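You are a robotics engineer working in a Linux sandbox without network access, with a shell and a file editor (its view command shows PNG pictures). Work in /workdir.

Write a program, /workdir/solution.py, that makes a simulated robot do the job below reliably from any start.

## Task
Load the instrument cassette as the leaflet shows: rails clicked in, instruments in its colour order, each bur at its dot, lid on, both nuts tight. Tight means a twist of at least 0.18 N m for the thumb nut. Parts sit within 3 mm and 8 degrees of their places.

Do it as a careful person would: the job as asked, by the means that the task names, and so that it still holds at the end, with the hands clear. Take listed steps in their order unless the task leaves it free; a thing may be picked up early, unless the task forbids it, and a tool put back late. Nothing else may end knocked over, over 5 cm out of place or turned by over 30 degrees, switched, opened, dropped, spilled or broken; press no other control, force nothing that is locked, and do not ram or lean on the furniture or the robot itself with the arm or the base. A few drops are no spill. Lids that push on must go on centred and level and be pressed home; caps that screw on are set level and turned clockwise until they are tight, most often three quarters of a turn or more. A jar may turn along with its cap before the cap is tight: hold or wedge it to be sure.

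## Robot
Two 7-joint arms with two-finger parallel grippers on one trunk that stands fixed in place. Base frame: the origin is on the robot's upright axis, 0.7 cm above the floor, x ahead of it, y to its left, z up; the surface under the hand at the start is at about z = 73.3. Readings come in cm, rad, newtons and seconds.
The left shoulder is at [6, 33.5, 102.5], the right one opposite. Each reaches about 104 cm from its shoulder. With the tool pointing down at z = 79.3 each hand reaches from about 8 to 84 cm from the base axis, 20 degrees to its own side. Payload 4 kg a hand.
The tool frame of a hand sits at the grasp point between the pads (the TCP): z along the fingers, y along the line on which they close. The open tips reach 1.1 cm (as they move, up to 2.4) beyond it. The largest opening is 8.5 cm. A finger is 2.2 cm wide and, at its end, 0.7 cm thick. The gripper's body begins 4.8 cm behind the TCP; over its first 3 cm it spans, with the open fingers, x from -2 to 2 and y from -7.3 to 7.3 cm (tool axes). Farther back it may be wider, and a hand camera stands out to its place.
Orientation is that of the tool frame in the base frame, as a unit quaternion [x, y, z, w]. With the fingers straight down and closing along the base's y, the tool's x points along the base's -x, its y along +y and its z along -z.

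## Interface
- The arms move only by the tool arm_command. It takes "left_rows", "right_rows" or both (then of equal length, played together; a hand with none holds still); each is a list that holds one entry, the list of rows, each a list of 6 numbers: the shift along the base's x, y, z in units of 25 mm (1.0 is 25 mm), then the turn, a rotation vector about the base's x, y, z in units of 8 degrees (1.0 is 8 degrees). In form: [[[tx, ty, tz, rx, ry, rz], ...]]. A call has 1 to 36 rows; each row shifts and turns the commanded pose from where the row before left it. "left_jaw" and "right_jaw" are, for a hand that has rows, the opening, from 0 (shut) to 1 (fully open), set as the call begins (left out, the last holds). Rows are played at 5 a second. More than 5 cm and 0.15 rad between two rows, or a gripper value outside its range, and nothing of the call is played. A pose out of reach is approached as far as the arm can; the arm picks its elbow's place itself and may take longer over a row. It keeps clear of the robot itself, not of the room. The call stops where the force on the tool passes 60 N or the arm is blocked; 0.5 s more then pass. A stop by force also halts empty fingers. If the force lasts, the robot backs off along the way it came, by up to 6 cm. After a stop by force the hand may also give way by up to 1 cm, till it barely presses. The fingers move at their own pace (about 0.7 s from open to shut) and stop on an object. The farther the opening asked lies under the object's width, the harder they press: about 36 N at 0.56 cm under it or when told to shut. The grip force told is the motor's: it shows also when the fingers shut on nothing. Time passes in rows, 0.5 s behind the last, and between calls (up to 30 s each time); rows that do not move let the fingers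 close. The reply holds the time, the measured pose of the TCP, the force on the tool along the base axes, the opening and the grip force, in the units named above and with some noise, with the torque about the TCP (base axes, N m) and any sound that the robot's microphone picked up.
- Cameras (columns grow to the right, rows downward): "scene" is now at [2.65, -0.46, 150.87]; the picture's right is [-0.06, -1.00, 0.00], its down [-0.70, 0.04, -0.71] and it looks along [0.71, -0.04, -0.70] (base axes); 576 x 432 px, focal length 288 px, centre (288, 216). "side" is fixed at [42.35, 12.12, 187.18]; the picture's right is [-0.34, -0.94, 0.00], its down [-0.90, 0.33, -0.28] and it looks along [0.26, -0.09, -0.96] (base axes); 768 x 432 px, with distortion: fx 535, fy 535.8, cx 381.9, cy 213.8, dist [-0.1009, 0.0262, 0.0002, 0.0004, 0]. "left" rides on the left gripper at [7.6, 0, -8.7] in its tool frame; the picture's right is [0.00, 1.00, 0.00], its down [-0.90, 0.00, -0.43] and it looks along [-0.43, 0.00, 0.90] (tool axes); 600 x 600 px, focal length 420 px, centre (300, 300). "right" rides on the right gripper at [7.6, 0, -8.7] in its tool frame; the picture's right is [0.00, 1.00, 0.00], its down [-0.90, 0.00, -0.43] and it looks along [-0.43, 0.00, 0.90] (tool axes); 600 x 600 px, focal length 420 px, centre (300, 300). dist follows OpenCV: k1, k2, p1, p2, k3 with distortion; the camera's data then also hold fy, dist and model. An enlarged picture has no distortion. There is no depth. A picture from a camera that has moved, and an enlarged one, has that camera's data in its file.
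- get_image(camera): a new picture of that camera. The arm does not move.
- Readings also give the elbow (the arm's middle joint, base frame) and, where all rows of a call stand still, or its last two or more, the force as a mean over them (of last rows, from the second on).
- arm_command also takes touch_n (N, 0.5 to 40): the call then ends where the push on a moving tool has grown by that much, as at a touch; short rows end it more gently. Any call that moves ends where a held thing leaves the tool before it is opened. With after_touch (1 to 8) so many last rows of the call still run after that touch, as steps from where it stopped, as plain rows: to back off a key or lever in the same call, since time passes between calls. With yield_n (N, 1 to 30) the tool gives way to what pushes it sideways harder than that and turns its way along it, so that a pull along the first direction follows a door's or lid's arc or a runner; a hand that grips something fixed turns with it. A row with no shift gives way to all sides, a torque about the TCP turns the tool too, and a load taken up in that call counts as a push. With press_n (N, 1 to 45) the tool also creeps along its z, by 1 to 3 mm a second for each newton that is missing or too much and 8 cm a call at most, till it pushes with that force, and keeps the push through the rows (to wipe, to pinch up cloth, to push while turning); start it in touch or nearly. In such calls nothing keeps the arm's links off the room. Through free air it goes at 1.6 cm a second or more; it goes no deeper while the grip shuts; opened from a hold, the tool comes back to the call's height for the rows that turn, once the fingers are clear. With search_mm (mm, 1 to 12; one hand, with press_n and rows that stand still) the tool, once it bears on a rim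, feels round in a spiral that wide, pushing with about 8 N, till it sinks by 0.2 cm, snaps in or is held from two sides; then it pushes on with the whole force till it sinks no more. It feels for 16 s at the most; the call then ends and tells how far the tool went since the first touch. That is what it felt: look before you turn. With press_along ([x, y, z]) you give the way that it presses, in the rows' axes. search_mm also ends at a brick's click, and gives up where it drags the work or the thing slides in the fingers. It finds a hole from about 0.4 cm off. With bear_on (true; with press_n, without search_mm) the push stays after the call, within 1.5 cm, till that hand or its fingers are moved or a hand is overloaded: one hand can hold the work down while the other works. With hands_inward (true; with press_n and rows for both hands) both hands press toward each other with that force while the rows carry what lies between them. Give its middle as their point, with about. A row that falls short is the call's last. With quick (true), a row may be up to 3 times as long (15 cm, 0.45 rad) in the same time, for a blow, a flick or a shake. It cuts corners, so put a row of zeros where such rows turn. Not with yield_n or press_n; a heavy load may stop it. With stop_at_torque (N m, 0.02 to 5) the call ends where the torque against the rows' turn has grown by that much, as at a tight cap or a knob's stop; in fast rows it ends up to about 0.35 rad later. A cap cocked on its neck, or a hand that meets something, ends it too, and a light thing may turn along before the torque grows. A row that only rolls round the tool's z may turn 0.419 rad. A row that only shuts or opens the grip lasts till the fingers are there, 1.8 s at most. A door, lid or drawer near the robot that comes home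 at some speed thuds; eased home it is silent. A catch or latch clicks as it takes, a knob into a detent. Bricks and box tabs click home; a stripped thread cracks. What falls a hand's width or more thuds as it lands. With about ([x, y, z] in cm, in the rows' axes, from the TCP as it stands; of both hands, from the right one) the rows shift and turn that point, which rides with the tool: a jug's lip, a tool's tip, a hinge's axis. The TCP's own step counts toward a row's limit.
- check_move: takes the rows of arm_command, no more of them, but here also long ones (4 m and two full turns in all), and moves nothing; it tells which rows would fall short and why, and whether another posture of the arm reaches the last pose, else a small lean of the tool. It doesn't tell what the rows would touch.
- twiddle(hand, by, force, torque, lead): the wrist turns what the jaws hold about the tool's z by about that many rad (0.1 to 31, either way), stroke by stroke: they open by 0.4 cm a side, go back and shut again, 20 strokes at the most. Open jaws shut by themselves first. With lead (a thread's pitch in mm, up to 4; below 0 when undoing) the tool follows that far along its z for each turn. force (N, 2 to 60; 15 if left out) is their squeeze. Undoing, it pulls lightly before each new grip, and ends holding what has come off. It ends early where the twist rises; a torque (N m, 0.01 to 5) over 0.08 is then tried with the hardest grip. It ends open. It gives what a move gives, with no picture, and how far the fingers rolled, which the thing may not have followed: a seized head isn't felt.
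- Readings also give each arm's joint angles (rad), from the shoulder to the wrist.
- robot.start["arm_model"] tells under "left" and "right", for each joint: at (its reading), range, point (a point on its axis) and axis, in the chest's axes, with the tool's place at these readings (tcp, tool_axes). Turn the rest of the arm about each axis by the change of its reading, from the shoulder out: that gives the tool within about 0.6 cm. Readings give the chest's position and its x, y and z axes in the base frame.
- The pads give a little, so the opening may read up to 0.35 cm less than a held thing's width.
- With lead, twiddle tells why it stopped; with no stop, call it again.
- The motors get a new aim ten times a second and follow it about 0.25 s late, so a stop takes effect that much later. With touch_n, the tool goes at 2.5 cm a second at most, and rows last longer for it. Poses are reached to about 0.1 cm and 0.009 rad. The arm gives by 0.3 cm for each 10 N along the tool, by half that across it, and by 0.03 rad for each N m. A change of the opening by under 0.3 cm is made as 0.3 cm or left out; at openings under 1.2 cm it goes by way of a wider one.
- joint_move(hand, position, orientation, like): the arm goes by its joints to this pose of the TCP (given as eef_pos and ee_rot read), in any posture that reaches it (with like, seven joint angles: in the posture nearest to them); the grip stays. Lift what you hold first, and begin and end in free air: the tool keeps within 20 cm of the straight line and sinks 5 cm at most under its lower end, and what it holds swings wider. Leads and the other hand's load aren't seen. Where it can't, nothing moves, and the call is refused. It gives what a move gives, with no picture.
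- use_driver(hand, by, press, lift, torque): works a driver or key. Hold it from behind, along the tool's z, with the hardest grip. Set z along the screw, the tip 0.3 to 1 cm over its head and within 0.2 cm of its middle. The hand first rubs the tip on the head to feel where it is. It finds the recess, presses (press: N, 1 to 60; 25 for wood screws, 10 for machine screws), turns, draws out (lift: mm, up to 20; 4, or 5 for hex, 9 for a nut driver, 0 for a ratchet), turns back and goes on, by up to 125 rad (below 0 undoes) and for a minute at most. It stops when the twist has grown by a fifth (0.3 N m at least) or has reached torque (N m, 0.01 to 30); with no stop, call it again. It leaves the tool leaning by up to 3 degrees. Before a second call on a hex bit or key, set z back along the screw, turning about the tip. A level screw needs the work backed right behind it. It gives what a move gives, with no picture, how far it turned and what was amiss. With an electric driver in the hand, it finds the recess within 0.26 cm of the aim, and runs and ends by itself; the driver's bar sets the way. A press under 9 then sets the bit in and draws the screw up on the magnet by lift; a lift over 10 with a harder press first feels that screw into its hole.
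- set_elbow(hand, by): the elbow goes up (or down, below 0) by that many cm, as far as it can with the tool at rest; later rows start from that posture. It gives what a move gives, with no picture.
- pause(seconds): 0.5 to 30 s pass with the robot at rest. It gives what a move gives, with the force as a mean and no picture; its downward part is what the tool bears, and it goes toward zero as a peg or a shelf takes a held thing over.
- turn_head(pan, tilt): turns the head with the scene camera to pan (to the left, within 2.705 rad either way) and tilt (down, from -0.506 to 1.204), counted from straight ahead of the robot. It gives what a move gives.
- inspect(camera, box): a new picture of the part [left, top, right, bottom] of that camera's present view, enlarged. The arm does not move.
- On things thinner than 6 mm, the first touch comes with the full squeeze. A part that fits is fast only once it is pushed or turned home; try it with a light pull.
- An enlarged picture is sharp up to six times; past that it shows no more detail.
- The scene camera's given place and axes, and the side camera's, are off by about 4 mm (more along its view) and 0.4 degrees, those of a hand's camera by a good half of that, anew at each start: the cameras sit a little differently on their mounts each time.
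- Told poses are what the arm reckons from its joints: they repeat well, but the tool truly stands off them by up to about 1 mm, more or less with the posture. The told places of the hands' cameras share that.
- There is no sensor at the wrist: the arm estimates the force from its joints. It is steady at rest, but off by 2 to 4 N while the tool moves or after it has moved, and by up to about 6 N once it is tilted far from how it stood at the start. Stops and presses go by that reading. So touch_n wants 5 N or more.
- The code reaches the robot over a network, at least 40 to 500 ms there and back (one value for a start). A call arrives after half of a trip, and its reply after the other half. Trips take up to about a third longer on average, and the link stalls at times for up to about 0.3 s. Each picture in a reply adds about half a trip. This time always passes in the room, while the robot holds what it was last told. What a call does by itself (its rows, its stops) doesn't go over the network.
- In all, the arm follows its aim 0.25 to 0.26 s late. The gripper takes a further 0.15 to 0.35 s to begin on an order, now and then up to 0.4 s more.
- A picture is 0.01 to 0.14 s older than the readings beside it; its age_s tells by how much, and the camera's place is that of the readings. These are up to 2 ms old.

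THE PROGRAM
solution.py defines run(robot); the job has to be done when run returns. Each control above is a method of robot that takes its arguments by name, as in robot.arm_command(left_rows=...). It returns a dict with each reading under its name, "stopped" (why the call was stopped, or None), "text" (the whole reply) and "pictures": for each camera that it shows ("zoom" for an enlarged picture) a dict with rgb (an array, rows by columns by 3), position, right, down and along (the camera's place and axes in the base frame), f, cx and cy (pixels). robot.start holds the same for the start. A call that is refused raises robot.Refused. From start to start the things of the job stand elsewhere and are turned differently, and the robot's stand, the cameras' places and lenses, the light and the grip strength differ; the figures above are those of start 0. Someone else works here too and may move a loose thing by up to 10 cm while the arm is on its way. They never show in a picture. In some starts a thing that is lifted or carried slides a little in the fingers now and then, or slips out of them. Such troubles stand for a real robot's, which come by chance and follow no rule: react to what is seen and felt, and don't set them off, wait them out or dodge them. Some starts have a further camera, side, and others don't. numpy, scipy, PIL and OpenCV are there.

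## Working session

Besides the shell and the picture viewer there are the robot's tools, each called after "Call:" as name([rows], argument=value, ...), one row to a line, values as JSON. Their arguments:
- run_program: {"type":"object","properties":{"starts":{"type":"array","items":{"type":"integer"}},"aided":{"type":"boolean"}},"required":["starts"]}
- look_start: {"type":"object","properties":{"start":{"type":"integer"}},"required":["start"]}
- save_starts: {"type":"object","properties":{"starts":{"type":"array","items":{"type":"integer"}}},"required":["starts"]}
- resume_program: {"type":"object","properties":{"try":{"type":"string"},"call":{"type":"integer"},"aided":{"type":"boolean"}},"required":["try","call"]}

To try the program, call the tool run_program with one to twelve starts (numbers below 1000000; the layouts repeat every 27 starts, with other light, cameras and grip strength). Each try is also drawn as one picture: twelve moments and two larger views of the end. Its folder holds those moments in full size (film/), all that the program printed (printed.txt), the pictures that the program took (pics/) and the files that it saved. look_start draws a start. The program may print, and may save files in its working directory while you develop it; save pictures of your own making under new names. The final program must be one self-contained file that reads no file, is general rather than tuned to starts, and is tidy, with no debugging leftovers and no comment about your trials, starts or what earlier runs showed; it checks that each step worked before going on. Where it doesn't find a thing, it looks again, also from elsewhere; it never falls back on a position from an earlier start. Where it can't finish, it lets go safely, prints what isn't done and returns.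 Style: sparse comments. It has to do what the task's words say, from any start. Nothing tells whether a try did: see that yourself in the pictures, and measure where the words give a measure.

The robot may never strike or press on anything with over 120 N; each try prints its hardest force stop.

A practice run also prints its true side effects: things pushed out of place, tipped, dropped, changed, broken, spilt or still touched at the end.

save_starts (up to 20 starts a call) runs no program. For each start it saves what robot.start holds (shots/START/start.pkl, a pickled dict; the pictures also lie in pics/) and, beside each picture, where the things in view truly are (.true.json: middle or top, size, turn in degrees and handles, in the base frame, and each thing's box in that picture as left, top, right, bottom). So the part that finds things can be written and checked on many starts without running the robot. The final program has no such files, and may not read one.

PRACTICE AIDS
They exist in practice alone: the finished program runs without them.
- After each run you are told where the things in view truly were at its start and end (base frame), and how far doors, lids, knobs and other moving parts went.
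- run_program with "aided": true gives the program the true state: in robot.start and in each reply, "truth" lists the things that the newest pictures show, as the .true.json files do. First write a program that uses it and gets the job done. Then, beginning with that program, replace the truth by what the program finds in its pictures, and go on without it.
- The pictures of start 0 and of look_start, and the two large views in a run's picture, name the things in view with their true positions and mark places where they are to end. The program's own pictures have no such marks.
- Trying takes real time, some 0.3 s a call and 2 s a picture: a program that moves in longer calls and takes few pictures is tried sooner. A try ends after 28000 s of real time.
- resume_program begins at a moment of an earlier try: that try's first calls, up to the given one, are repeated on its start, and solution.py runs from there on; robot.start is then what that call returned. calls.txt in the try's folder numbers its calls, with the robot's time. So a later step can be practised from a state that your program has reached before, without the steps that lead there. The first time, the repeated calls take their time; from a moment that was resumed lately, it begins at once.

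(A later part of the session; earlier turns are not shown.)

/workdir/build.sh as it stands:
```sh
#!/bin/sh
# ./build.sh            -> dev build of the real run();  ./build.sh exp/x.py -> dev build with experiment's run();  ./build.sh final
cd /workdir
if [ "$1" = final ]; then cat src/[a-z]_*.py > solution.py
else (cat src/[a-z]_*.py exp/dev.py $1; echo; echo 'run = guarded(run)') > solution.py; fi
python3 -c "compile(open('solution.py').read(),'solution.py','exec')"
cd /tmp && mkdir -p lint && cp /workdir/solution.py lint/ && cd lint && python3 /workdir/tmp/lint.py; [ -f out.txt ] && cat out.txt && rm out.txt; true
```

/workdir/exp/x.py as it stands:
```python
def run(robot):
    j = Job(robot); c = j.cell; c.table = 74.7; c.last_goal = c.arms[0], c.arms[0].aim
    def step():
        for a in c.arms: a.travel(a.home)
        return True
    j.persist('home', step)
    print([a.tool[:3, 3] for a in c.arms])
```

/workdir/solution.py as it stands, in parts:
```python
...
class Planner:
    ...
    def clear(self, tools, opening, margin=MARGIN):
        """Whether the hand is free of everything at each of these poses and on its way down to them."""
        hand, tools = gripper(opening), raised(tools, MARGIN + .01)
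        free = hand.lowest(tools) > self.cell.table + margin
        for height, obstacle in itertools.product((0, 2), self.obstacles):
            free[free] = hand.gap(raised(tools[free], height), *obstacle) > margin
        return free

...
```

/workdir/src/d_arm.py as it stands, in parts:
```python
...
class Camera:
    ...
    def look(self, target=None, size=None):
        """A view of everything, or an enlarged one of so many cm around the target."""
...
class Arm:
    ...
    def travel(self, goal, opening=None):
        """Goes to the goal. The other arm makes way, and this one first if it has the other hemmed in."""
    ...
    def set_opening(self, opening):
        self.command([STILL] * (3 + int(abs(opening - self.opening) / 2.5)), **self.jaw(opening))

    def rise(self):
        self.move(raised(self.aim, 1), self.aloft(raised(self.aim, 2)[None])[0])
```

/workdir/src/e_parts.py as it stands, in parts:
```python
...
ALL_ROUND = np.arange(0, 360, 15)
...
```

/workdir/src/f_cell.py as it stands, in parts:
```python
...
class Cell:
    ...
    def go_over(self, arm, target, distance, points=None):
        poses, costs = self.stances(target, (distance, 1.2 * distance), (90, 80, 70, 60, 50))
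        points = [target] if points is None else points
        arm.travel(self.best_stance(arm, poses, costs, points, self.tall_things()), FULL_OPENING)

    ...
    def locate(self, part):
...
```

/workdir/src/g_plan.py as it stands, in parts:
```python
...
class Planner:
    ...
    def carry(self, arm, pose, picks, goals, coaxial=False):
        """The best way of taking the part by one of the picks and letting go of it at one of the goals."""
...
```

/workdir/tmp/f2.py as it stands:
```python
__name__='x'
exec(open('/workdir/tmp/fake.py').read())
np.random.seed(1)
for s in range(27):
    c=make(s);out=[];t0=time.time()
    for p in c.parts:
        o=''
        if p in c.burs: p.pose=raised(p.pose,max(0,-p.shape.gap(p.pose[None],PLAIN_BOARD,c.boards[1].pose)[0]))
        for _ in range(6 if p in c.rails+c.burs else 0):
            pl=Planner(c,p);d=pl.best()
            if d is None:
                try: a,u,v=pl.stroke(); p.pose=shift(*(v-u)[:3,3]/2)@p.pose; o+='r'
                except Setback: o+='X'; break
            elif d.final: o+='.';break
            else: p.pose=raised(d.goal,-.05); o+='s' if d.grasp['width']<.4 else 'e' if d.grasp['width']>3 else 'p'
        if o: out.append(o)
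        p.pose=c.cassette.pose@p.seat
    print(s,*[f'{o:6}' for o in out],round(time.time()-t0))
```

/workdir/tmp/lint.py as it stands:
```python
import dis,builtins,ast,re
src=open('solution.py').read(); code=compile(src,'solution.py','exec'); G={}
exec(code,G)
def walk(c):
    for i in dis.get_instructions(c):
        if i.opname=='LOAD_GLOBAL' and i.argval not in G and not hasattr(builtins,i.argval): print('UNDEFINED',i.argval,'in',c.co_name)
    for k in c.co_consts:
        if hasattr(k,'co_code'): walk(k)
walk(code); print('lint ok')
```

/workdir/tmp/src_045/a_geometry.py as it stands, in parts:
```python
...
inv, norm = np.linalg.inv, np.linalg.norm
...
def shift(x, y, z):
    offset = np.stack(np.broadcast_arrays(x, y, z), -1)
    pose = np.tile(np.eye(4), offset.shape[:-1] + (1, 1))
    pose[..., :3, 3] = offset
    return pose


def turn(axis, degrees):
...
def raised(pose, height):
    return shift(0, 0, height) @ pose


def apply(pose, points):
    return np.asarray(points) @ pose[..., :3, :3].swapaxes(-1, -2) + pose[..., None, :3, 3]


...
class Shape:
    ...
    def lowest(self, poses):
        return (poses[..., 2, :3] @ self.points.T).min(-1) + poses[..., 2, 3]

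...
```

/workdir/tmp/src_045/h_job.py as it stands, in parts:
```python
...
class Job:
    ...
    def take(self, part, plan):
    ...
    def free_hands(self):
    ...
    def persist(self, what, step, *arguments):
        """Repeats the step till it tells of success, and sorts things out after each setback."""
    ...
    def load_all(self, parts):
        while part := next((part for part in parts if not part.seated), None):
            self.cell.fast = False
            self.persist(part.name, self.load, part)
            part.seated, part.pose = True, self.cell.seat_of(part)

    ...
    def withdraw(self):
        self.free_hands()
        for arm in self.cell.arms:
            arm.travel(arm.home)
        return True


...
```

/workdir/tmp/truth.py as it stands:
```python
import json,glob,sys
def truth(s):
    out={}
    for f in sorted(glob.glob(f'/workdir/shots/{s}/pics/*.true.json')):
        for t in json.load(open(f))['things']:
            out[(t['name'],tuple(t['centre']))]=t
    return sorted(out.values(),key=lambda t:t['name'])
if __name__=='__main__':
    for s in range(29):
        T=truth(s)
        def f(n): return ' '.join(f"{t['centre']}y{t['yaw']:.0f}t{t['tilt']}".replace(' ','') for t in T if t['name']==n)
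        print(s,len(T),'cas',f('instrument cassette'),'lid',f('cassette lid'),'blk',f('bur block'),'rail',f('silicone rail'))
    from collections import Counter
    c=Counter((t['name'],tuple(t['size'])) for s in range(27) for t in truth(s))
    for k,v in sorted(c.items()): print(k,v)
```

```bash
cd /workdir && cat src/c_vision.py
```

```text
# ---------------------------------------------------------------- vision

# Bounds of hue, saturation and value, once the table top has been scaled to white. Gold has a second set for its glint.
COLOURS = {
    'teal': (170, 196, .35, 1, .1, 2), 'blue': (208, 232, .3, 1, .15, 2), 'green': (95, 130, .22, 1, .15, 2),
    'purple': (255, 295, .18, 1, .2, 2), 'red': (-8, 7, .42, 1, .3, 2), 'orange': (19, 30, .57, 1, .55, 2),
    'yellow': (43, 56, .48, 1, .45, 2), 'pink': (322, 352, .22, .6, .4, 2),
    'gold': [(37, 50, .55, 1, .35, 2), (46, 62, .33, 1, .9, 2)],
    'brown': (6, 19, .38, .75, .2, .9), 'wood': (24, 40, .2, .65, .25, 2), 'black': (-99, 459, 0, .4, 0, .38),
    'grey': (-99, 459, 0, .3, .4, 1), 'white': (-99, 459, 0, .16, .8, 2), 'steel': (-99, 459, 0, .3, .15, 2),
    'any': (-99, 459, 0, 1, 0, 2), 'mark': (-99, 459, 0, 1, 0, 2),
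}
RANDOM = np.random.default_rng(0)


def likeness(rgb, colour, shaded=False):
    """How much each pixel looks like the colour, from 0 to 1."""
    hsv, like = cv2.cvtColor(rgb, cv2.COLOR_RGB2HSV), 0
    for low, high in np.float32(COLOURS[colour]).reshape(-1, 3, 2).swapaxes(1, 2):
        low[2] *= not shaded
        off = hsv - (low + high) / 2
        off[..., 0] = (off[..., 0] + 180) % 360 - 180
        like = np.clip((1 + ((high - low) / 2 - abs(off)) / np.float32([4, .08, .12])).min(-1), like, 1)
    return like * (rgb[..., 0] > 0)


def table_colour(picture):
    pixels = picture['rgb'][::4, ::4].reshape(-1, 3).astype(float)
    return np.median(pixels[(np.ptp(pixels, axis=1) < .2 * pixels.max(1)) & (pixels.max(1) > 90)], axis=0)


class View:
    """A picture with its camera, and the shapes that may stand in the way."""

    def __init__(self, picture, white, blockers=()):
        axes = np.transpose([picture[key] for key in ('right', 'down', 'along')])
        self.pose = frame(Rotation.from_matrix(axes), picture['position'])
        self.focal, self.centre = picture['f'], np.array([picture['cx'], picture['cy']]) - .5
        self.rgb = cv2.GaussianBlur(np.float32((picture['rgb'] + 1.) / white), (0, 0), .8)
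        self.rgb /= np.clip(np.percentile(self.rgb[::8, ::8].max(2), 65), .7, 1.3)
        self.blockers = list(blockers)

    @property
    def eye(self):
        return self.pose[:3, 3]

    def project(self, points):
        local = apply(inv(self.pose), points)
        return self.focal * local[..., :2] / np.maximum(local[..., 2:], .1) + self.centre

    def scale(self, point):
        """Pixels per cm at that point."""
        return self.focal / norm(point - self.eye)

    def sample(self, pixels, image=None):
        return cv2.remap(self.rgb if image is None else image, np.float32(pixels), None, cv2.INTER_LINEAR)

    def shows(self, points, blockers=()):
        pixels = self.project(points)
        shown = ((pixels > 5) & (pixels < np.array(self.rgb.shape[1::-1]) - 6)).all(1)
        for shape, pose in [*self.blockers, *blockers]:
            shown &= ~shape.hides(pose, self.eye, points)
        return shown

    def without(self, things):
        """A copy in which the hands and these shapes are blacked out."""
        view = copy.copy(self)
        view.rgb = self.rgb.copy()
        for shape, pose in [*self.blockers, *things]:
            for _, corners in shape.pieces:
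                if apply(inv(self.pose) @ pose, corners)[:, 2].min() > 3:
                    cv2.fillConvexPoly(view.rgb, cv2.convexHull(np.int32(self.project(apply(pose, corners)))), 0)
        return view

    def moved(self, motion):
        view = copy.copy(self)
        view.pose, view.blockers = motion @ self.pose, [(shape, motion @ pose) for shape, pose in self.blockers]
        return view

    def flatten(self, plane, reach, scale):
        """The picture laid on the plane: rows run along its x, columns along its y, from -reach on."""
        steps = np.array([[0, 1 / scale, -reach], [1 / scale, 0, -reach], [0, 0, 0], [0, 0, 1]])
        lens = np.array([[self.focal, 0, self.centre[0], 0], [0, self.focal, self.centre[1], 0], [0, 0, 1, 0]])
        return cv2.warpPerspective(self.rgb, lens @ inv(self.pose) @ plane @ steps, (int(2 * reach * scale),) * 2,
                                   flags=cv2.WARP_INVERSE_MAP | cv2.INTER_LINEAR)

    def footprint(self, height):
        """The level frame at which the camera looks, and about how far around it the picture goes."""
        ray = self.pose[:3, :3] @ [*(np.array(self.rgb.shape[1::-1]) / 2 - self.centre) / self.focal, 1]
        depth = (height - self.eye[2]) / ray[2]
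        return shift(*self.eye + depth * ray), .62 * depth * self.rgb.shape[1] / self.focal

    def outline(self, shape, pose, blockers):
        """Visible points on the shape's outline, with their outward normals and colours."""
        body = np.zeros(self.rgb.shape[:2], np.uint8)
        spacing = max(3, shape.radius * self.scale(pose[:3, 3]) / 40)
        parts = []
        for colour, corners in shape.pieces:
            if colour:
                corners = apply(pose, corners)
                pixels = self.project(corners)
                ring = cv2.convexHull(np.float32(pixels), returnPoints=False)[:, 0]
                cv2.fillConvexPoly(body, np.int32(pixels[ring].round()), 1)
                ring = np.r_[ring, ring[0]]
                steps = np.diff(pixels[ring], axis=0)
                run = np.r_[0, np.cumsum(norm(steps, axis=1))]
                ticks = np.arange(0, .999 * run[-1], max(spacing, run[-1] / 500))
                parts.append((np.transpose([np.interp(ticks, run, c) for c in corners[ring].T]),
                              unit(steps[np.searchsorted(run, ticks, 'right') - 1])[:, ::-1] * (1, -1),
                              [colour] * len(ticks)))
        points, normals, colours = map(np.concatenate, zip(*parts))
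        outermost = self.sample([self.project(points) + 2.5 * normals], body)[0] == 0
        keep = np.where(colours == 'mark', ~shape.hides(pose, self.eye, points), outermost) & self.shows(points, blockers)
        return points[keep], normals[keep], colours[keep]

    def tint(self, point, radius):
        """The median colour around a point."""
        around = np.transpose(every(*[np.linspace(-.7, .7, 7) * radius * self.scale(point)] * 2))
        return np.median(self.sample([self.project([point]) + around]), axis=1, keepdims=True)

    def edges(self, points, normals, colours, span):
        """Along each normal: edges with the colour on their inside, and the same less if it goes on outside."""
        lines = self.project(points)[:, None] + np.arange(-span, span + 1)[:, None] * normals[:, None]
        aside = 1.5 * normals[:, None, ::-1] * (1, -1)
        left, right = self.sample(lines + aside), self.sample(lines - aside)
        rgb = (left + right + self.sample(lines)) / 3
        across, along = norm(np.gradient(rgb, axis=1), axis=2), norm(left - right, axis=2) / 3
        strength = np.maximum(across - .7 * along - .004, 0) / (across + .02)
        strength *= across >= ndimage.maximum_filter1d(across, 3)
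        like = np.zeros_like(strength)
        for colour in set(colours):
            own = colours == colour
            like[own] = likeness(rgb[own], 'steel' if colour in ('grey', 'white') else colour, shaded=True)
        strength *= .1 + .9 * np.maximum(np.roll(like, 2, 1), np.roll(like, 5, 1))
        return strength, strength * (1 - .6 * np.roll(like, -3, 1))


def fit(shape, pose, views, spread, axes=None, blockers=()):
    """The pose near this one whose outline lies best on the views' edges, and the share of it that does.

    spread holds the likely shifts along, and turns about, the axes of a frame (the shape's own if none).
    """
    axes = pose @ shift(*shape.middle) if axes is None else axes
    spread, best, share = np.array(spread, float), np.zeros(6), 0

    def motion(step):
        return axes @ nudge(step * spread) @ inv(axes)

    for width in (1, .3, .08):
        moves = [motion(best + .01 * step) @ inv(motion(best)) for step in np.eye(6)]
        seen = [(view, *view.outline(shape, motion(best) @ pose, blockers)) for view in views]
        seen = [entry for entry in seen if len(entry[1]) > 5]
        if not seen:
            return pose, 0
        slopes = np.float32(np.hstack([
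            [((view.project(apply(move, points)) - view.project(points)) * normals).sum(1) * 100 for move in moves]
            for view, points, normals, _ in seen]))
        sway = norm(slopes, axis=0) * width
        span = int(min(3 * sway.max(), 150)) + 10
        found, merit = map(np.vstack, zip(*(view.edges(*outline, span) for view, *outline in seen)))
        merit[:, :6] = merit[:, -6:] = 0
        starts = np.int32(np.arange(len(merit)) * merit.shape[1])

        def look_up(table, steps):
            return table.take(starts + np.clip(np.float32(steps) @ slopes + span + .5, 0, 2 * span).astype(np.int32))

        cloud = np.vstack([np.zeros(6), RANDOM.normal(size=(int(600 + 2400 * width), 6)) * width])
        for generation in range(7):
            blur = int(max(3, .5 * np.median(sway) * .7 ** generation)) | 1
            table = ndimage.uniform_filter1d(ndimage.maximum_filter1d(merit, blur), blur)
            score = look_up(table, cloud).mean(1) - .003 * ((best + cloud) ** 2).sum(1)
            elite = cloud[np.argsort(-score)[:50]]
            a, b, c = elite[RANDOM.integers(50, size=(3, 450))]
            cloud = np.vstack([elite, a + (b - c) * RANDOM.uniform(.1, .7, (450, 1))])
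        best = best + elite[0]
        slack = int(max(1.5, .04 * seen[0][0].scale(pose[:3, 3])) + .5)
        share = np.minimum(look_up(ndimage.maximum_filter1d(found, 2 * slack + 1), elite[:1]) / .3, 1).mean()
    return motion(best) @ pose, share


def lengthwise_error(half_length, pose, views, blockers):
    """How far along its x a coloured rod lies from that pose, going by where its colour ends."""
    places, offsets = .02 * np.arange(-400, 401), .02 * np.arange(-100, 101)
    evidence = np.zeros_like(places)
    for view in views:
        points = apply(pose, np.outer(places, (1, 0, 0)) + .3 * unit(apply(inv(pose), [view.eye]) * (0, 1, 1)))
        rgb, shown = view.sample([view.project(points)])[0] + .001, view.shows(points, blockers)
        chroma, middle = rgb / rgb.mean(1, keepdims=True) - 1, shown & (abs(places) < .7 * half_length)
        if middle.any():
            own = np.median(chroma[middle], axis=0)
            evidence += shown * np.clip(chroma @ own / (own @ own + .0001) - .7, -.2, .2)
    return offsets[np.argmax((abs(places - offsets[:, None]) < half_length) @ evidence - .1 * abs(offsets))]


def best_of(fits):
    return max(fits, key=lambda result: result[1])


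def find_dots(view, plane, reach):
    """Round dark dots on the plane, as points in space."""
    scale = 20
    grey = cv2.GaussianBlur(np.log(view.flatten(plane, reach, scale).mean(2) + .05), (0, 0), .09 * scale)
    gx, gy = np.gradient(grey)
    (xx, xy), yy = np.gradient(gx), np.gradient(gy, axis=1)
    mean, skew = (xx + yy) / 2, np.hypot((xx - yy) / 2, xy)
    i, j = np.nonzero((mean == ndimage.maximum_filter(mean, 9)) & (mean > .01) & (skew < .25 * mean))
    places = np.c_[i - gx[i, j] / xx[i, j], j - gy[i, j] / yy[i, j]] / scale - reach
    return apply(plane, np.c_[places, 0 * i])


def fit_grid(view, pose, height, reach=13):
    """The pose of a thing that bears the dot grid at that height, or None.

    Of the ways in which the grid covers the dots equally well, the one nearest to the given pose is taken.
    """
    plane = pose @ shift(0, 0, height)
    dots = find_dots(view, plane, reach)
    places = apply(inv(plane), dots) @ [1, 1j, 0]
    pairs = cKDTree(dots).query_pairs(1.2 * DOT_PITCH, output_type='ndarray')
    links = places[pairs[:, 0]] - places[pairs[:, 1]]
    if len(links) < 25:
        return None
    way = np.exp(1j * np.angle((links ** 4).sum()) / 4)
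    even = (abs(np.angle((links / way) ** 4)) < .5) & (abs(abs(links) / np.median(abs(links)) - 1) < .1)
    dots = dots[np.unique(pairs[even])]
    if len(dots) < 25:
        return None
    pixels = view.project(dots)
    dots = view.eye + (dots - view.eye) * DOT_PITCH / abs(links[even]).mean()
    crowd = cKDTree(dots).query_ball_point(dots, 2.5, return_length=True)
    seed = dots[np.argmax(crowd - norm(dots - plane[:3, 3], axis=1))]
    start = lattice = shift(*seed - plane[:3, 3]) @ plane @ turn('z', np.angle(way, deg=True))
    for radius, slack in ((2.5, .2), (5, .2), (9, .15), (22, .12), (22, .05)):
        eye, local = apply(inv(lattice), [view.eye]), apply(inv(lattice), dots)
        local = eye + (local - eye) * eye[:, 2:] / (eye - local)[:, 2:]
        cells = np.round(local / DOT_PITCH)
        used = (norm(local - cells * DOT_PITCH, axis=1) < slack) & (norm(local, axis=1) < radius)

        def errors(step):
            seen = view.project(apply(start @ nudge(step), cells[used] * DOT_PITCH))
            return np.r_[(seen - pixels[used]).ravel(), step * (.1, .1, .5, .5, .5, .1)]

        lattice = start @ nudge(least_squares(errors, np.zeros(6), loss='soft_l1', f_scale=.3).x)
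    if used.sum() < 25:
        return None
    quarter, i, j = every((0, 90, 180, 270), np.arange(-12.5, 13), np.arange(-12.5, 13))
    options = lattice @ shift(i * DOT_PITCH, j * DOT_PITCH, -height) @ turn('z', quarter)
    halves = np.where(quarter[:, None] % 180, DOT_COUNT[::-1], DOT_COUNT) / 2
    covered = (abs(cells[used, None, :2] - np.c_[i, j]) < halves).all(2).sum(0)
    distance, angle = apart(options, pose)
    return options[np.argmax(covered - np.minimum(2 * distance, 1.5) - .3 * distance - .05 * angle)]


def spot_patches(view, shape, height):
    """Level frames on the patches that have about the shape's colour and size, x along their length."""
    scale, colour = 8, shape.pieces[0][0]
    size = np.ptp(np.vstack([points for c, points in shape.pieces if c == colour]), axis=0).max()
    plane, reach = view.footprint(height)
    mask = np.uint8(likeness(view.flatten(plane, reach, scale), colour) > .5)
    mask = cv2.morphologyEx(cv2.medianBlur(mask, 3), cv2.MORPH_OPEN, np.ones((3, 3)))
    spots = []
    for contour in cv2.findContours(mask, cv2.RETR_EXTERNAL, cv2.CHAIN_APPROX_SIMPLE)[0]:
        (y, x), sides, angle = cv2.minAreaRect(contour)
        length, width = max(sides) / scale, min(sides) / scale
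        if .65 * size < length < size + 3 and .5 < width < 4.5:
            yaw = (90 if sides[0] > sides[1] else 0) - angle
            spots.append(plane @ shift(x / scale - reach, y / scale - reach, 0) @ turn('z', yaw))
    return spots


def spot_burs(view, shape, height):
    """Level frames on what looks most like this bur lying down, x from its shank to its head."""
    scale, colour, radius = 16, shape.pieces[0][0], shape.halves[0, 0] - .03
    plane, reach = view.footprint(height)
    spots = []
    for yaw in np.arange(0, 180, 7.5):
        turned = plane @ turn('z', yaw)
        flat = view.flatten(turned, reach, scale)
        along, across = (np.sqrt(cv2.transform(cv2.Sobel(flat, -1, *order, scale=1 / 8) ** 2, np.ones((1, 3))))
                         for order in ((0, 1), (1, 0)))
        sides = cv2.blur(cv2.dilate(np.maximum(across - along - .004, 0) / (across + .03), np.ones((1, 3))), (1, 17))
        ends = cv2.blur(cv2.dilate(np.maximum(along - .4 * across - .004, 0) / (along + .03), np.ones((5, 1))), (5, 1))
        body = cv2.blur(likeness(flat, colour), (9, 15))

        def at(image, x, y):
            return np.roll(image, (-round(x * scale), -round(y * scale)), (0, 1))

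        for way in (1, -1):
            score = at(body, .9 * way, 0) ** 3 * (1 - .7 * at(sides, -2.6 * way, 0))
            for side in (1, -1):
                shank = at(sides, -.4 * way, .15 * side) * at(sides, -1.1 * way, .15 * side)
                head = at(ends, .2 * way, .3 * side) * at(ends, 1.65 * way, .15 * side)
                score *= at(sides, .9 * way, radius * side) * np.sqrt((shank + .01) * (head + .02))
            for _ in range(3):
                i, j = np.unravel_index(score.argmax(), score.shape)
                spots.append((score[i, j], turned @ shift(i / scale - reach, j / scale - reach, 0)
                              @ turn('z', 90 - 90 * way)))
                score[max(i - scale, 0):i + scale, max(j - scale, 0):j + scale] = 0
    least, best = max(.0002, .1 * max(score for score, _ in spots)), []
    for score, spot in sorted(spots, key=lambda entry: -entry[0]):
        if score > least and len(best) < 8 and all(np.greater(apart(spot, other), (1, 60)).any() for other in best):
            best.append(spot)
    return best


def spot_upright(view, shape, board):
    """Poses at which this bur may stand at the board's rack: in its six holes, and where its colour stands out."""
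    poses = board @ shift(*every(RACK_X + .3 * np.arange(-7, 8), .3 * np.arange(-46, 47), .8))
    heads = view.project(apply(poses, shape.centres[:1])).reshape(15, -1, 2)
    like = likeness(view.sample(heads), shape.pieces[0][0])
    score = ndimage.gaussian_filter(like, 1) - ndimage.gaussian_filter(like, (1, 4))
    likely = (score == ndimage.maximum_filter(score, 7)) & (score > .2)
    likely[7, 11::14] = True
    return poses[likely.ravel()]
```

```bash
cd /workdir && cat tmp/fake.py | head -50; cp solution.py tmp/sol_new.py; sed -i 's/itertools.product((0, 2), self.obstacles)/itertools.product((0,), self.obstacles)/' solution.py; time python3 tmp/f2.py 2>&1 | tail -32 | cut -c1-200; cp tmp/sol_new.py solution.py; ls runs 2>/dev/null | head -3; ls
```

```text
# smoke test of planning with truth poses
import os,sys,pickle,time;os.chdir('/workdir/tmp');sys.path.insert(0,'.')
from truth import truth
exec(open('../solution.py').read())
def make(s):
    class R: start=pickle.load(open(f'../shots/{s}/start.pkl','rb'))
    c=Cell(R);T={}
    for t in truth(s): T.setdefault(t['name'],[]).append(t)
    def P(t,dy=90): return shift(*t['centre'][:2],t['foot_top_z'][0])@turn('z',t['yaw']+dy)
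    c.cassette.pose=P(T['instrument cassette'][0]);z=c.table=c.cassette.pose[2,3]
    c.lid.pose=P(T['cassette lid'][0]);c.lid.pose[2,3]=z+.8;c.boards[0].pose=c.lid.pose@shift(-5.3,0,-.8)
    c.boards[1].pose=P(T['blunt probe'][0])@shift(3,-3.5,0);c.boards[1].pose[2,3]=z
    c.leaflet.pose=shift(*c.cassette.pose[:3,3]+(23,3,0))@turn('y',30)
    for p,x in zip(c.instruments,(0,-4,8,-8,4)): p.pose=c.boards[1].pose@shift(x-3,3.5,2)@turn('z',90)
    for p,x in zip(c.nuts,(-11.2,-16.2)): p.pose=c.lid.pose@shift(x,-9.9,0)
    for p,t in zip(c.rails,T['silicone rail']): p.pose=shift(*t['centre'])@turn('z',t['yaw']+90)@turn('x',90*(t['tilt']>40))@shift(0,0,-.9)
    t=T['bur block'][0];c.block.pose=shift(*t['centre'])@turn('z',t['yaw']+180)@shift(0,0,-.75)
    for p,n in zip(c.burs,('tapered','diamond','ceramic','coarse sanding','fine sanding','polishing')):
        t=T[n+' bur'][0];p.pose=shift(*t['centre'])@turn('z',np.random.uniform(0,360))@turn('y',t['tilt'])@shift(0,0,-1.75)
    for p in c.instruments: p.seat=shift(-1.69+NOTCH_PITCH*(2-['orange','purple','green','yellow','red'].index(p.colour)),0,FLOOR+1.15)@turn('z',90)
    for p,x in zip(c.burs,BLOCK_HOLES): p.seat=c.block.seat@shift(x,0,.3)
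    return c
if __name__=='__main__':
  for s in range(27):
    c=make(s);out=[];t0=time.time()
    for p in c.parts:
        pl=Planner(c,p);d=pl.direct(p.pose)
        if d: out.append(f'{d.arm.name[0]}{d.cost:.1f}')
        else:
            d=pl.staged(p.pose);out.append(f'S{d.cost:.0f}' if d else 'XX')
        p.pose=c.cassette.pose@p.seat
    print(s,*[f'{o:5}' for o in out],round(time.time()-t0))
0 .      .      .      p.     p.     .      .      s.     3
1 .      .      rrs.   .      s.     .      .      .      6
2 .      .      rp.    s.     .      p.     .      s.     8
3 .      p.     p.     .      .      s.     .      .      4
4 .      .      p.     p.     .      p.     .      .      5
5 .      .      s.     .      p.     .      .      r.     6
6 .      .      .      p.     s.     p.     p.     .      8
7 .      .      .      p.     .      s.     s.     .      5
8 .      .      e.     p.     .      rrrrrr rp.    .      12
9 .      .      p.     p.     .      .      .      .      5
10 .      .      .      s.     .      .      p.     .      4
11 p.     .      .      .      p.     .      .      s.     4
12 .      .      s.     p.     .      .      p.     .      5
13 .      .      .      e.     p.     r.     e.     .      7
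14 p.     .      .      p.     s.     p.     .      .      6
15 .      .      s.     p.     .      .      .      re.    6
16 p.     p.     p.     .      s.     .      .      .      4
17 .      .      s.     .      p.     s.     rp.    s.     11
18 p.     .      .      p.     .      p.     p.     .      6
19 .      .      rrs.   p.     r.     p.     .      p.     12
20 p.     p.     .      e.     s.     rs.    s.     .      8
21 .      .      .      s.     .      .      .      p.     3
22 p.     p.     .      s.     s.     s.     s.     .      8
23 .      p.     .      .      .      s.     p.     p.     5
24 .      .      .      p.     rs.    s.     s.     p.     9
25 p.     .      .      p.     .      rs.    e.     .      7
26 p.     .      s.     s.     .      .      .      .      4
003_start0
004_start1
004_start100
build.sh
exp
pics
runs
shots
solution.py
src
start0
tmp
real	2m52.640s
user	3m3.978s
sys	0m1.708s
```

```bash
cd /workdir && cat > exp/nutdrop.py <<'EOF'
def drop(j, part):
    c = j.cell
    rng = np.random.default_rng(int(c.cassette.pose[0, 3] * 1000))
    c.locate(part); P = Planner(c, part)
    arm = c.arms[0]
    picks = P.picks(arm, part.pose); picks = picks[picks['pose'][:, 2, 2] < -.999]
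    x, y = rng.choice([-1, 1]) * rng.uniform(2.5, 5), rng.uniform(11, 14.5)
    place = c.cassette.pose @ shift(x, y, 7)
    goals = place @ turn('z', ALL_ROUND) @ turn('x', rng.uniform(25, 45)) @ shift(0, 0, -2)
    goals = goals[rng.permutation(24)[:8]]
    plan = P.carry(arm, part.pose, picks, goals)
    j.take(part, plan)
    arm.travel(plan.goal @ inv(arm.grip))
    pose = arm.tool @ arm.grip
    arm.set_opening(4); arm.held = None
    arm.rise()
    part.pose = raised(pose, c.table + .5 - part.shape.lowest(pose))
    arm.travel(arm.home); c.go_over(arm, part.centre, 30); arm.camera.look()
    print('dropped', [(apply(inv(c.cassette.pose), [t['centre']])[0].round(1).tolist(), round(t['tilt'])) for t in TRUTH.get('thumb nut', [])])
    return True
def run(robot):
    j = Job(robot); c = j.cell
    j.persist('survey', c.survey)
    try:
        j.load_all([c.lid, c.nuts[0]])
        j.persist('drop', drop, j, c.nuts[1])
        j.load_all([c.nuts[1]])
        print('OK')
    except Setback as e: print('FAILED', e); j.free_hands()
    j.withdraw()
EOF
./build.sh exp/nutdrop.py
```

```text
lint ok
```

Call:
run_program(starts=[69,0,3,7,11,14,18,22], aided=true)

```text
start 69: the program ran to its end; ended at 692 s after 220 calls; force stops 0; side effects: none; picture: runs/046_start69/film.png
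truly, at the start (base frame, cm): instrument cassette middle [64.3, 4.0, 76.5], turned -98.0 degrees; tapered bur middle [73.0, -26.9, 76.0], turned 171.0 degrees; diamond bur middle [78.1, -43.0, 75.2], turned 167.0 degrees; ceramic bur middle [73.9, -38.1, 77.2], turned -96.0 degrees; coarse sanding bur middle [74.8, -29.8, 77.2], turned -96.0 degrees; fine sanding bur middle [80.0, -22.3, 75.2], turned -92.0 degrees; polishing bur middle [75.9, -35.9, 76.0], turned -176.0 degrees; bur block middle [59.2, -40.5, 76.2], turned -6.0 degrees; blunt probe middle [60.9, -26.8, 76.7], turned -96.0 degrees; small curette middle [68.8, -27.7, 76.7], turned -96.0 degrees; groove file middle [52.9, -25.9, 76.7], turned -96.0 degrees; edge lifter middle [64.8, -27.2, 76.7], turned -96.0 degrees; packing spatula middle [56.9, -26.3, 76.7], turned -96.0 degrees; cassette lid middle [76.2, 31.8, 78.0], turned -99.0 degrees; silicone rail middle [60.9, 37.7, 76.4], turned -9.0 degrees; silicone rail middle [65.6, 36.9, 76.4], turned -9.0 degrees
truly, at the end (base frame, cm): instrument cassette middle [64.2, 4.0, 76.5], turned -98.0 degrees; tapered bur middle [73.0, -26.9, 76.0], turned 171.0 degrees; diamond bur middle [78.1, -43.0, 75.2], turned 167.0 degrees; coarse sanding bur middle [74.8, -29.8, 77.2], turned -96.0 degrees; fine sanding bur middle [80.0, -22.3, 75.2], turned -92.0 degrees; bur block middle [59.2, -40.5, 76.2], turned -6.0 degrees; blunt probe middle [60.9, -26.8, 76.7], turned -96.0 degrees; small curette middle [68.8, -27.7, 76.7], turned -96.0 degrees; groove file middle [52.9, -25.9, 76.7], turned -96.0 degrees; edge lifter middle [64.8, -27.2, 76.7], turned -96.0 degrees; packing spatula middle [56.9, -26.3, 76.7], turned -96.0 degrees; cassette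 lid middle [64.3, 3.9, 79.0], turned -98.0 degrees; silicone rail middle [60.8, 37.7, 76.4], turned -9.0 degrees; silicone rail middle [65.6, 37.0, 76.4], turned -9.0 degrees; thumb nut middle [62.6, -8.0, 78.8], turned 56.0 degrees; thumb nut middle [65.9, 16.0, 78.8], turned -133.0 degrees
dropped [([-8.3, 19.4, 2.8], 0), ([-3.2, 19.4, 2.8], 0)]
OK

start 0: the program ran to its end; ended at 784 s after 236 calls; force stops 0; side effects: none; picture: runs/046_start0/film.png
truly, at the start (base frame, cm): instrument cassette middle [67.0, 2.4, 75.1], turned -99.0 degrees; tapered bur middle [76.6, -24.4, 74.6], turned 36.0 degrees; diamond bur middle [77.2, -46.1, 73.8], turned 73.0 degrees; ceramic bur middle [75.1, -36.7, 74.5], turned -53.0 degrees; coarse sanding bur middle [79.4, -27.2, 75.9], turned -97.0 degrees; fine sanding bur middle [80.5, -18.8, 75.9], turned -97.0 degrees; polishing bur middle [76.1, -30.8, 74.6], turned -137.0 degrees; bur block middle [62.7, -40.6, 74.9], turned -158.0 degrees; blunt probe middle [65.5, -24.0, 75.3], turned -97.0 degrees; small curette middle [73.4, -25.0, 75.3], turned -97.0 degrees; groove file middle [57.6, -23.0, 75.3], turned -97.0 degrees; edge lifter middle [69.5, -24.5, 75.3], turned -97.0 degrees; packing spatula middle [61.5, -23.5, 75.3], turned -97.0 degrees; cassette lid middle [78.6, 34.8, 76.7], turned -97.0 degrees; silicone rail middle [63.2, 40.3, 75.0], turned -7.0 degrees; silicone rail middle [68.0, 39.7, 75.0], turned -7.0 degrees
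truly, at the end (base frame, cm): instrument cassette middle [67.0, 2.3, 75.1], turned -99.0 degrees; tapered bur middle [76.6, -24.4, 74.6], turned 36.0 degrees; diamond bur middle [77.2, -46.1, 73.8], turned 73.0 degrees; ceramic bur middle [75.1, -36.7, 74.5], turned -53.0 degrees; coarse sanding bur middle [79.4, -27.2, 75.9], turned -97.0 degrees; fine sanding bur middle [80.5, -18.8, 75.9], turned -97.0 degrees; polishing bur middle [76.1, -30.8, 74.6], turned -137.0 degrees; bur block middle [62.7, -40.6, 74.9], turned -158.0 degrees; blunt probe middle [65.5, -24.0, 75.3], turned -97.0 degrees; small curette middle [73.4, -25.0, 75.3], turned -97.0 degrees; groove file middle [57.6, -23.0, 75.3], turned -97.0 degrees; edge lifter middle [69.5, -24.5, 75.3], turned -97.0 degrees; packing spatula middle [61.5, -23.5, 75.3], turned -97.0 degrees; cassette lid middle [67.1, 2.3, 77.7], turned -99.0 degrees; silicone rail middle [63.2, 40.3, 75.0], turned -7.0 degrees; silicone rail middle [68.0, 39.7, 75.0], turned -7.0 degrees
dropped []
OK

start 3: the program ran to its end; ended at 804 s after 232 calls; force stops 0; side effects: none; picture: runs/046_start3/film.png
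truly, at the start (base frame, cm): instrument cassette middle [57.2, -2.7, 76.6], turned -101.0 degrees; tapered bur middle [75.3, -30.2, 75.5], turned 39.0 degrees; diamond bur middle [72.7, -51.0, 77.3], turned 80.0 degrees; ceramic bur middle [68.1, -47.4, 76.0], turned 91.0 degrees; coarse sanding bur middle [69.9, -34.4, 76.3], turned -173.0 degrees; fine sanding bur middle [69.4, -27.3, 76.2], turned -7.0 degrees; polishing bur middle [68.2, -41.2, 76.1], turned -124.0 degrees; bur block middle [57.1, -48.4, 76.4], turned 9.0 degrees; blunt probe middle [57.9, -35.4, 76.8], turned -90.0 degrees; small curette middle [65.9, -35.4, 76.8], turned -90.0 degrees; groove file middle [49.9, -35.3, 76.8], turned -90.0 degrees; edge lifter middle [61.9, -35.4, 76.8], turned -90.0 degrees; packing spatula middle [53.9, -35.3, 76.8], turned -90.0 degrees; cassette lid middle [69.3, 28.1, 78.2], turned -89.0 degrees; silicone rail middle [53.2, 31.3, 76.5], turned 1.0 degrees; silicone rail middle [56.3, 33.7, 76.2], turned -6.0 degrees
truly, at the end (base frame, cm): instrument cassette middle [57.2, -2.8, 76.6], turned -101.0 degrees; diamond bur middle [72.7, -51.0, 77.3], turned 80.0 degrees; ceramic bur middle [68.1, -47.4, 76.0], turned 91.0 degrees; coarse sanding bur middle [69.9, -34.4, 76.3], turned -173.0 degrees; fine sanding bur middle [69.4, -27.3, 76.2], turned -7.0 degrees; bur block middle [57.1, -48.4, 76.4], turned 9.0 degrees; blunt probe middle [57.9, -35.4, 76.8], turned -90.0 degrees; small curette middle [65.9, -35.4, 76.8], turned -90.0 degrees; groove file middle [49.9, -35.3, 76.8], turned -90.0 degrees; edge lifter middle [61.9, -35.4, 76.8], turned -90.0 degrees; packing spatula middle [53.9, -35.3, 76.8], turned -90.0 degrees; cassette lid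 middle [57.3, -2.9, 79.2], turned -101.0 degrees; silicone rail middle [53.2, 31.4, 76.5], turned 1.0 degrees; silicone rail middle [56.3, 33.7, 76.2], turned -6.0 degrees; thumb nut middle [54.9, -14.7, 78.9], turned -71.0 degrees; thumb nut middle [59.5, 9.1, 78.9], turned -151.0 degrees
dropped [([-7.7, 19.7, 2.8], 0), ([-2.7, 20.6, 2.8], 0)]
OK

start 7: the program ran to its end; ended at 386 s after 133 calls; force stops 0; side effects: none; picture: runs/046_start7/film.png
truly, at the start (base frame, cm): instrument cassette middle [64.0, 6.9, 76.3], turned -102.0 degrees; tapered bur middle [80.1, -21.8, 77.1], turned -93.0 degrees; diamond bur middle [79.0, -42.5, 75.0], turned -108.0 degrees; ceramic bur middle [79.3, -34.4, 77.1], turned -93.0 degrees; coarse sanding bur middle [75.9, -21.3, 76.0], turned -2.0 degrees; fine sanding bur middle [81.1, -13.0, 75.1], turned -105.0 degrees; polishing bur middle [79.6, -30.2, 77.1], turned -93.0 degrees; bur block middle [65.5, -39.8, 76.1], turned -14.0 degrees; blunt probe middle [65.7, -23.8, 76.5], turned -93.0 degrees; small curette middle [73.7, -24.2, 76.5], turned -93.0 degrees; groove file middle [57.7, -23.3, 76.5], turned -93.0 degrees; edge lifter middle [69.7, -24.0, 76.5], turned -93.0 degrees; packing spatula middle [61.7, -23.5, 76.5], turned -93.0 degrees; cassette lid middle [78.6, 39.2, 77.9], turned -93.0 degrees; silicone rail middle [55.7, 49.8, 75.1], turned 162.0 degrees; silicone rail middle [65.6, 47.3, 75.9], turned -167.0 degrees
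truly, at the end (base frame, cm): instrument cassette middle [64.0, 6.9, 76.3], turned -102.0 degrees; diamond bur middle [79.0, -42.5, 75.0], turned -108.0 degrees; coarse sanding bur middle [75.9, -21.3, 76.0], turned -2.0 degrees; fine sanding bur middle [81.1, -13.0, 75.1], turned -105.0 degrees; bur block middle [65.5, -39.8, 76.1], turned -14.0 degrees; blunt probe middle [65.7, -23.8, 76.5], turned -93.0 degrees; small curette middle [73.7, -24.2, 76.5], turned -93.0 degrees; groove file middle [57.7, -23.3, 76.5], turned -93.0 degrees; edge lifter middle [69.7, -24.0, 76.5], turned -93.0 degrees; packing spatula middle [61.7, -23.5, 76.5], turned -93.0 degrees; cassette lid middle [64.1, 6.8, 78.9], turned -102.0 degrees; silicone rail middle [55.7, 49.8, 75.1], turned 162.0 degrees; silicone rail middle [65.6, 47.3, 75.9], turned -169.0 degrees; thumb nut middle [72.4, 28.4, 76.3], turned 152.0 degrees; thumb nut middle [66.5, 18.7, 78.6], turned -111.0 degrees; cassette left board middle [73.4, 39.5, 75.4], turned -93.0 degrees
drop: the left arm was stopped

       ~~~~^^^^^^^^^^^^
  File "solution.py", line 2023, in drop
    j.take(part, plan)
    ~~~~~~^^^^^^^^^^^^
  File "solution.py", line 1992, in g
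    try: r = f(s, *a, **k)
             ~^^^^^^^^^^^^
  File "solution.py", line 1596, in take
    cell, arm, grasp = self.cell, plan.arm, plan.grasp
                                  ^^^^^^^^
AttributeError: 'NoneType' object has no attribute 'arm'

start 11: the program ran to its end; ended at 793 s after 236 calls; force stops 0; side effects: none; picture: runs/046_start11/film.png
truly, at the start (base frame, cm): instrument cassette middle [59.4, 6.5, 75.0], turned -71.0 degrees; tapered bur middle [74.0, -21.8, 74.5], turned -176.0 degrees; diamond bur middle [72.0, -35.3, 74.5], turned -133.0 degrees; ceramic bur middle [78.6, -32.8, 74.3], turned 9.0 degrees; coarse sanding bur middle [76.7, -25.0, 75.7], turned -90.0 degrees; fine sanding bur middle [76.7, -16.6, 75.7], turned -90.0 degrees; polishing bur middle [74.2, -30.1, 74.5], turned -142.0 degrees; bur block middle [62.3, -37.3, 74.7], turned 0.0 degrees; blunt probe middle [62.5, -23.5, 75.2], turned -90.0 degrees; small curette middle [70.5, -23.6, 75.2], turned -90.0 degrees; groove file middle [54.5, -23.4, 75.2], turned -90.0 degrees; edge lifter middle [66.5, -23.5, 75.2], turned -90.0 degrees; packing spatula middle [58.5, -23.5, 75.2], turned -90.0 degrees; cassette lid middle [71.2, 37.3, 76.5], turned -90.0 degrees; silicone rail middle [50.8, 44.9, 74.3], turned 180.0 degrees; silicone rail middle [60.0, 40.9, 74.9], turned 0.0 degrees
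truly, at the end (base frame, cm): instrument cassette middle [59.4, 6.4, 75.0], turned -71.0 degrees; tapered bur middle [74.0, -21.8, 74.5], turned -176.0 degrees; diamond bur middle [72.0, -35.3, 74.5], turned -133.0 degrees; ceramic bur middle [78.6, -32.8, 74.3], turned 9.0 degrees; coarse sanding bur middle [76.7, -25.0, 75.7], turned -90.0 degrees; fine sanding bur middle [76.7, -16.6, 75.7], turned -90.0 degrees; polishing bur middle [74.2, -30.1, 74.5], turned -142.0 degrees; bur block middle [62.3, -37.3, 74.7], turned 0.0 degrees; blunt probe middle [62.5, -23.5, 75.2], turned -90.0 degrees; small curette middle [70.5, -23.6, 75.2], turned -90.0 degrees; groove file middle [54.5, -23.4, 75.2], turned -90.0 degrees; edge lifter middle [66.5, -23.5, 75.2], turned -90.0 degrees; packing spatula middle [58.5, -23.5, 75.2], turned -90.0 degrees; cassette lid middle [59.5, 6.4, 77.5], turned -71.0 degrees; silicone rail middle [50.8, 44.9, 74.3], turned 180.0 degrees; silicone rail middle [60.0, 40.9, 74.9], turned 0.0 degrees
lid: the left arm was stopped
dropped []
OK

start 14: the program ran to its end; ended at 757 s after 221 calls; force stops 0; side effects: none; picture: runs/046_start14/film.png
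truly, at the start (base frame, cm): instrument cassette middle [64.1, -8.6, 76.7], turned -92.0 degrees; tapered bur middle [80.6, -33.4, 77.4], turned -92.0 degrees; diamond bur middle [89.9, -56.0, 75.4], turned 121.0 degrees; ceramic bur middle [76.0, -47.0, 76.0], turned 61.0 degrees; coarse sanding bur middle [88.8, -42.5, 75.5], turned 146.0 degrees; fine sanding bur middle [78.1, -24.5, 75.4], turned -80.0 degrees; polishing bur middle [77.0, -44.2, 76.2], turned -13.0 degrees; bur block middle [68.4, -53.6, 76.2], turned -169.0 degrees; blunt probe middle [66.3, -35.5, 76.9], turned -92.0 degrees; small curette middle [74.3, -35.9, 76.9], turned -92.0 degrees; groove file middle [58.3, -35.2, 76.9], turned -92.0 degrees; edge lifter middle [70.3, -35.7, 76.9], turned -92.0 degrees; packing spatula middle [62.3, -35.4, 76.9], turned -92.0 degrees; cassette lid middle [76.8, 23.2, 78.2], turned -95.0 degrees; silicone rail middle [54.8, 28.6, 75.5], turned -1.0 degrees; silicone rail middle [65.9, 27.6, 76.6], turned -5.0 degrees
truly, at the end (base frame, cm): instrument cassette middle [64.0, -8.6, 76.7], turned -93.0 degrees; tapered bur middle [80.6, -33.4, 77.4], turned -92.0 degrees; diamond bur middle [89.9, -56.0, 75.4], turned 121.0 degrees; ceramic bur middle [76.0, -47.0, 76.0], turned 61.0 degrees; coarse sanding bur middle [88.8, -42.5, 75.5], turned 146.0 degrees; fine sanding bur middle [78.1, -24.5, 75.4], turned -80.0 degrees; polishing bur middle [77.0, -44.2, 76.2], turned -13.0 degrees; bur block middle [68.4, -53.6, 76.2], turned -169.0 degrees; blunt probe middle [66.3, -35.5, 76.9], turned -92.0 degrees; small curette middle [74.3, -35.9, 76.9], turned -92.0 degrees; groove file middle [58.3, -35.2, 76.9], turned -92.0 degrees; edge lifter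 middle [70.3, -35.7, 76.9], turned -92.0 degrees; packing spatula middle [62.3, -35.4, 76.9], turned -92.0 degrees; cassette lid middle [64.0, -8.7, 79.2], turned -93.0 degrees; silicone rail middle [54.8, 28.6, 75.5], turned -1.0 degrees; silicone rail middle [65.9, 27.6, 76.6], turned -5.0 degrees
dropped []
OK

start 18: the program ran to its end; ended at 765 s after 233 calls; force stops 0; side effects: none; picture: runs/046_start18/film.png
truly, at the start (base frame, cm): instrument cassette middle [54.4, 13.7, 76.6], turned -79.0 degrees; tapered bur middle [72.8, -10.5, 76.1], turned 136.0 degrees; diamond bur middle [71.2, -23.3, 76.1], turned -3.0 degrees; ceramic bur middle [76.6, -20.7, 77.4], turned -85.0 degrees; coarse sanding bur middle [81.1, -13.0, 75.5], turned -71.0 degrees; fine sanding bur middle [69.6, -1.7, 76.2], turned -127.0 degrees; polishing bur middle [72.9, -17.7, 76.1], turned -172.0 degrees; bur block middle [62.8, -28.6, 76.4], turned 35.0 degrees; blunt probe middle [61.6, -12.3, 76.8], turned -85.0 degrees; small curette middle [69.5, -11.5, 76.8], turned -85.0 degrees; groove file middle [53.6, -13.0, 76.8], turned -85.0 degrees; edge lifter middle [65.5, -11.9, 76.8], turned -85.0 degrees; packing spatula middle [57.6, -12.7, 76.8], turned -85.0 degrees; cassette lid middle [65.0, 47.7, 78.2], turned -87.0 degrees; silicone rail middle [40.7, 56.2, 75.4], turned -160.0 degrees; silicone rail middle [53.6, 50.5, 76.5], turned 3.0 degrees
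truly, at the end (base frame, cm): instrument cassette middle [54.4, 13.6, 76.6], turned -79.0 degrees; tapered bur middle [72.8, -10.5, 76.1], turned 136.0 degrees; diamond bur middle [71.2, -23.3, 76.1], turned -3.0 degrees; coarse sanding bur middle [81.1, -13.0, 75.5], turned -71.0 degrees; fine sanding bur middle [69.6, -1.7, 76.2], turned -127.0 degrees; polishing bur middle [72.9, -17.7, 76.1], turned -172.0 degrees; bur block middle [62.8, -28.6, 76.4], turned 35.0 degrees; blunt probe middle [61.6, -12.3, 76.8], turned -85.0 degrees; small curette middle [69.5, -11.5, 76.8], turned -85.0 degrees; groove file middle [53.6, -13.0, 76.8], turned -85.0 degrees; edge lifter middle [65.5, -11.9, 76.8], turned -85.0 degrees; packing spatula middle [57.6, -12.7, 76.8], turned -85.0 degrees; cassette lid middle [54.5, 13.6, 79.2], turned -79.0 degrees; silicone rail middle [40.7, 56.2, 75.4], turned -160.0 degrees; silicone rail middle [53.6, 50.5, 76.5], turned 3.0 degrees; thumb nut middle [56.8, 1.8, 78.9], turned -96.0 degrees
dropped [([-0.2, 23.7, 2.8], 0)]
OK

start 22: the program ran to its end; ended at 687 s after 219 calls; force stops 0; side effects: none; picture: runs/046_start22/film.png
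truly, at the start (base frame, cm): instrument cassette middle [56.5, 8.2, 76.5], turned -97.0 degrees; tapered bur middle [78.8, -17.0, 77.2], turned -88.0 degrees; diamond bur middle [77.6, -36.6, 76.0], turned -119.0 degrees; ceramic bur middle [76.3, -31.7, 75.8], turned -48.0 degrees; coarse sanding bur middle [76.4, -22.9, 76.1], turned -6.0 degrees; fine sanding bur middle [75.5, -14.9, 76.0], turned -127.0 degrees; polishing bur middle [76.9, -27.0, 76.0], turned -178.0 degrees; bur block middle [64.9, -38.1, 76.0], turned -160.0 degrees; blunt probe middle [64.7, -20.2, 76.7], turned -88.0 degrees; small curette middle [72.7, -19.9, 76.7], turned -88.0 degrees; groove file middle [56.7, -20.4, 76.7], turned -88.0 degrees; edge lifter middle [68.7, -20.1, 76.7], turned -88.0 degrees; packing spatula middle [60.7, -20.3, 76.7], turned -88.0 degrees; cassette lid middle [66.6, 42.1, 78.0], turned -87.0 degrees; silicone rail middle [43.3, 50.5, 75.7], turned -140.0 degrees; silicone rail middle [52.4, 51.3, 76.1], turned 1.0 degrees
truly, at the end (base frame, cm): instrument cassette middle [56.5, 8.2, 76.5], turned -98.0 degrees; diamond bur middle [77.6, -36.6, 76.0], turned -119.0 degrees; ceramic bur middle [76.3, -31.7, 75.8], turned -48.0 degrees; coarse sanding bur middle [76.4, -22.9, 76.1], turned -6.0 degrees; fine sanding bur middle [75.5, -14.9, 76.0], turned -127.0 degrees; polishing bur middle [76.9, -27.0, 76.0], turned -178.0 degrees; bur block middle [64.9, -38.1, 76.0], turned -160.0 degrees; blunt probe middle [64.7, -20.2, 76.7], turned -88.0 degrees; small curette middle [72.7, -19.9, 76.7], turned -88.0 degrees; groove file middle [56.7, -20.4, 76.7], turned -88.0 degrees; edge lifter middle [68.7, -20.1, 76.7], turned -88.0 degrees; packing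 spatula middle [60.7, -20.3, 76.7], turned -88.0 degrees; cassette lid middle [56.5, 8.1, 79.0], turned -98.0 degrees; silicone rail middle [43.3, 50.5, 75.7], turned -140.0 degrees; silicone rail middle [52.4, 51.3, 76.1], turned 2.0 degrees; thumb nut middle [54.9, -3.8, 78.8], turned 130.0 degrees
dropped [([-8.4, 22.5, 2.8], 0)]
OK
```

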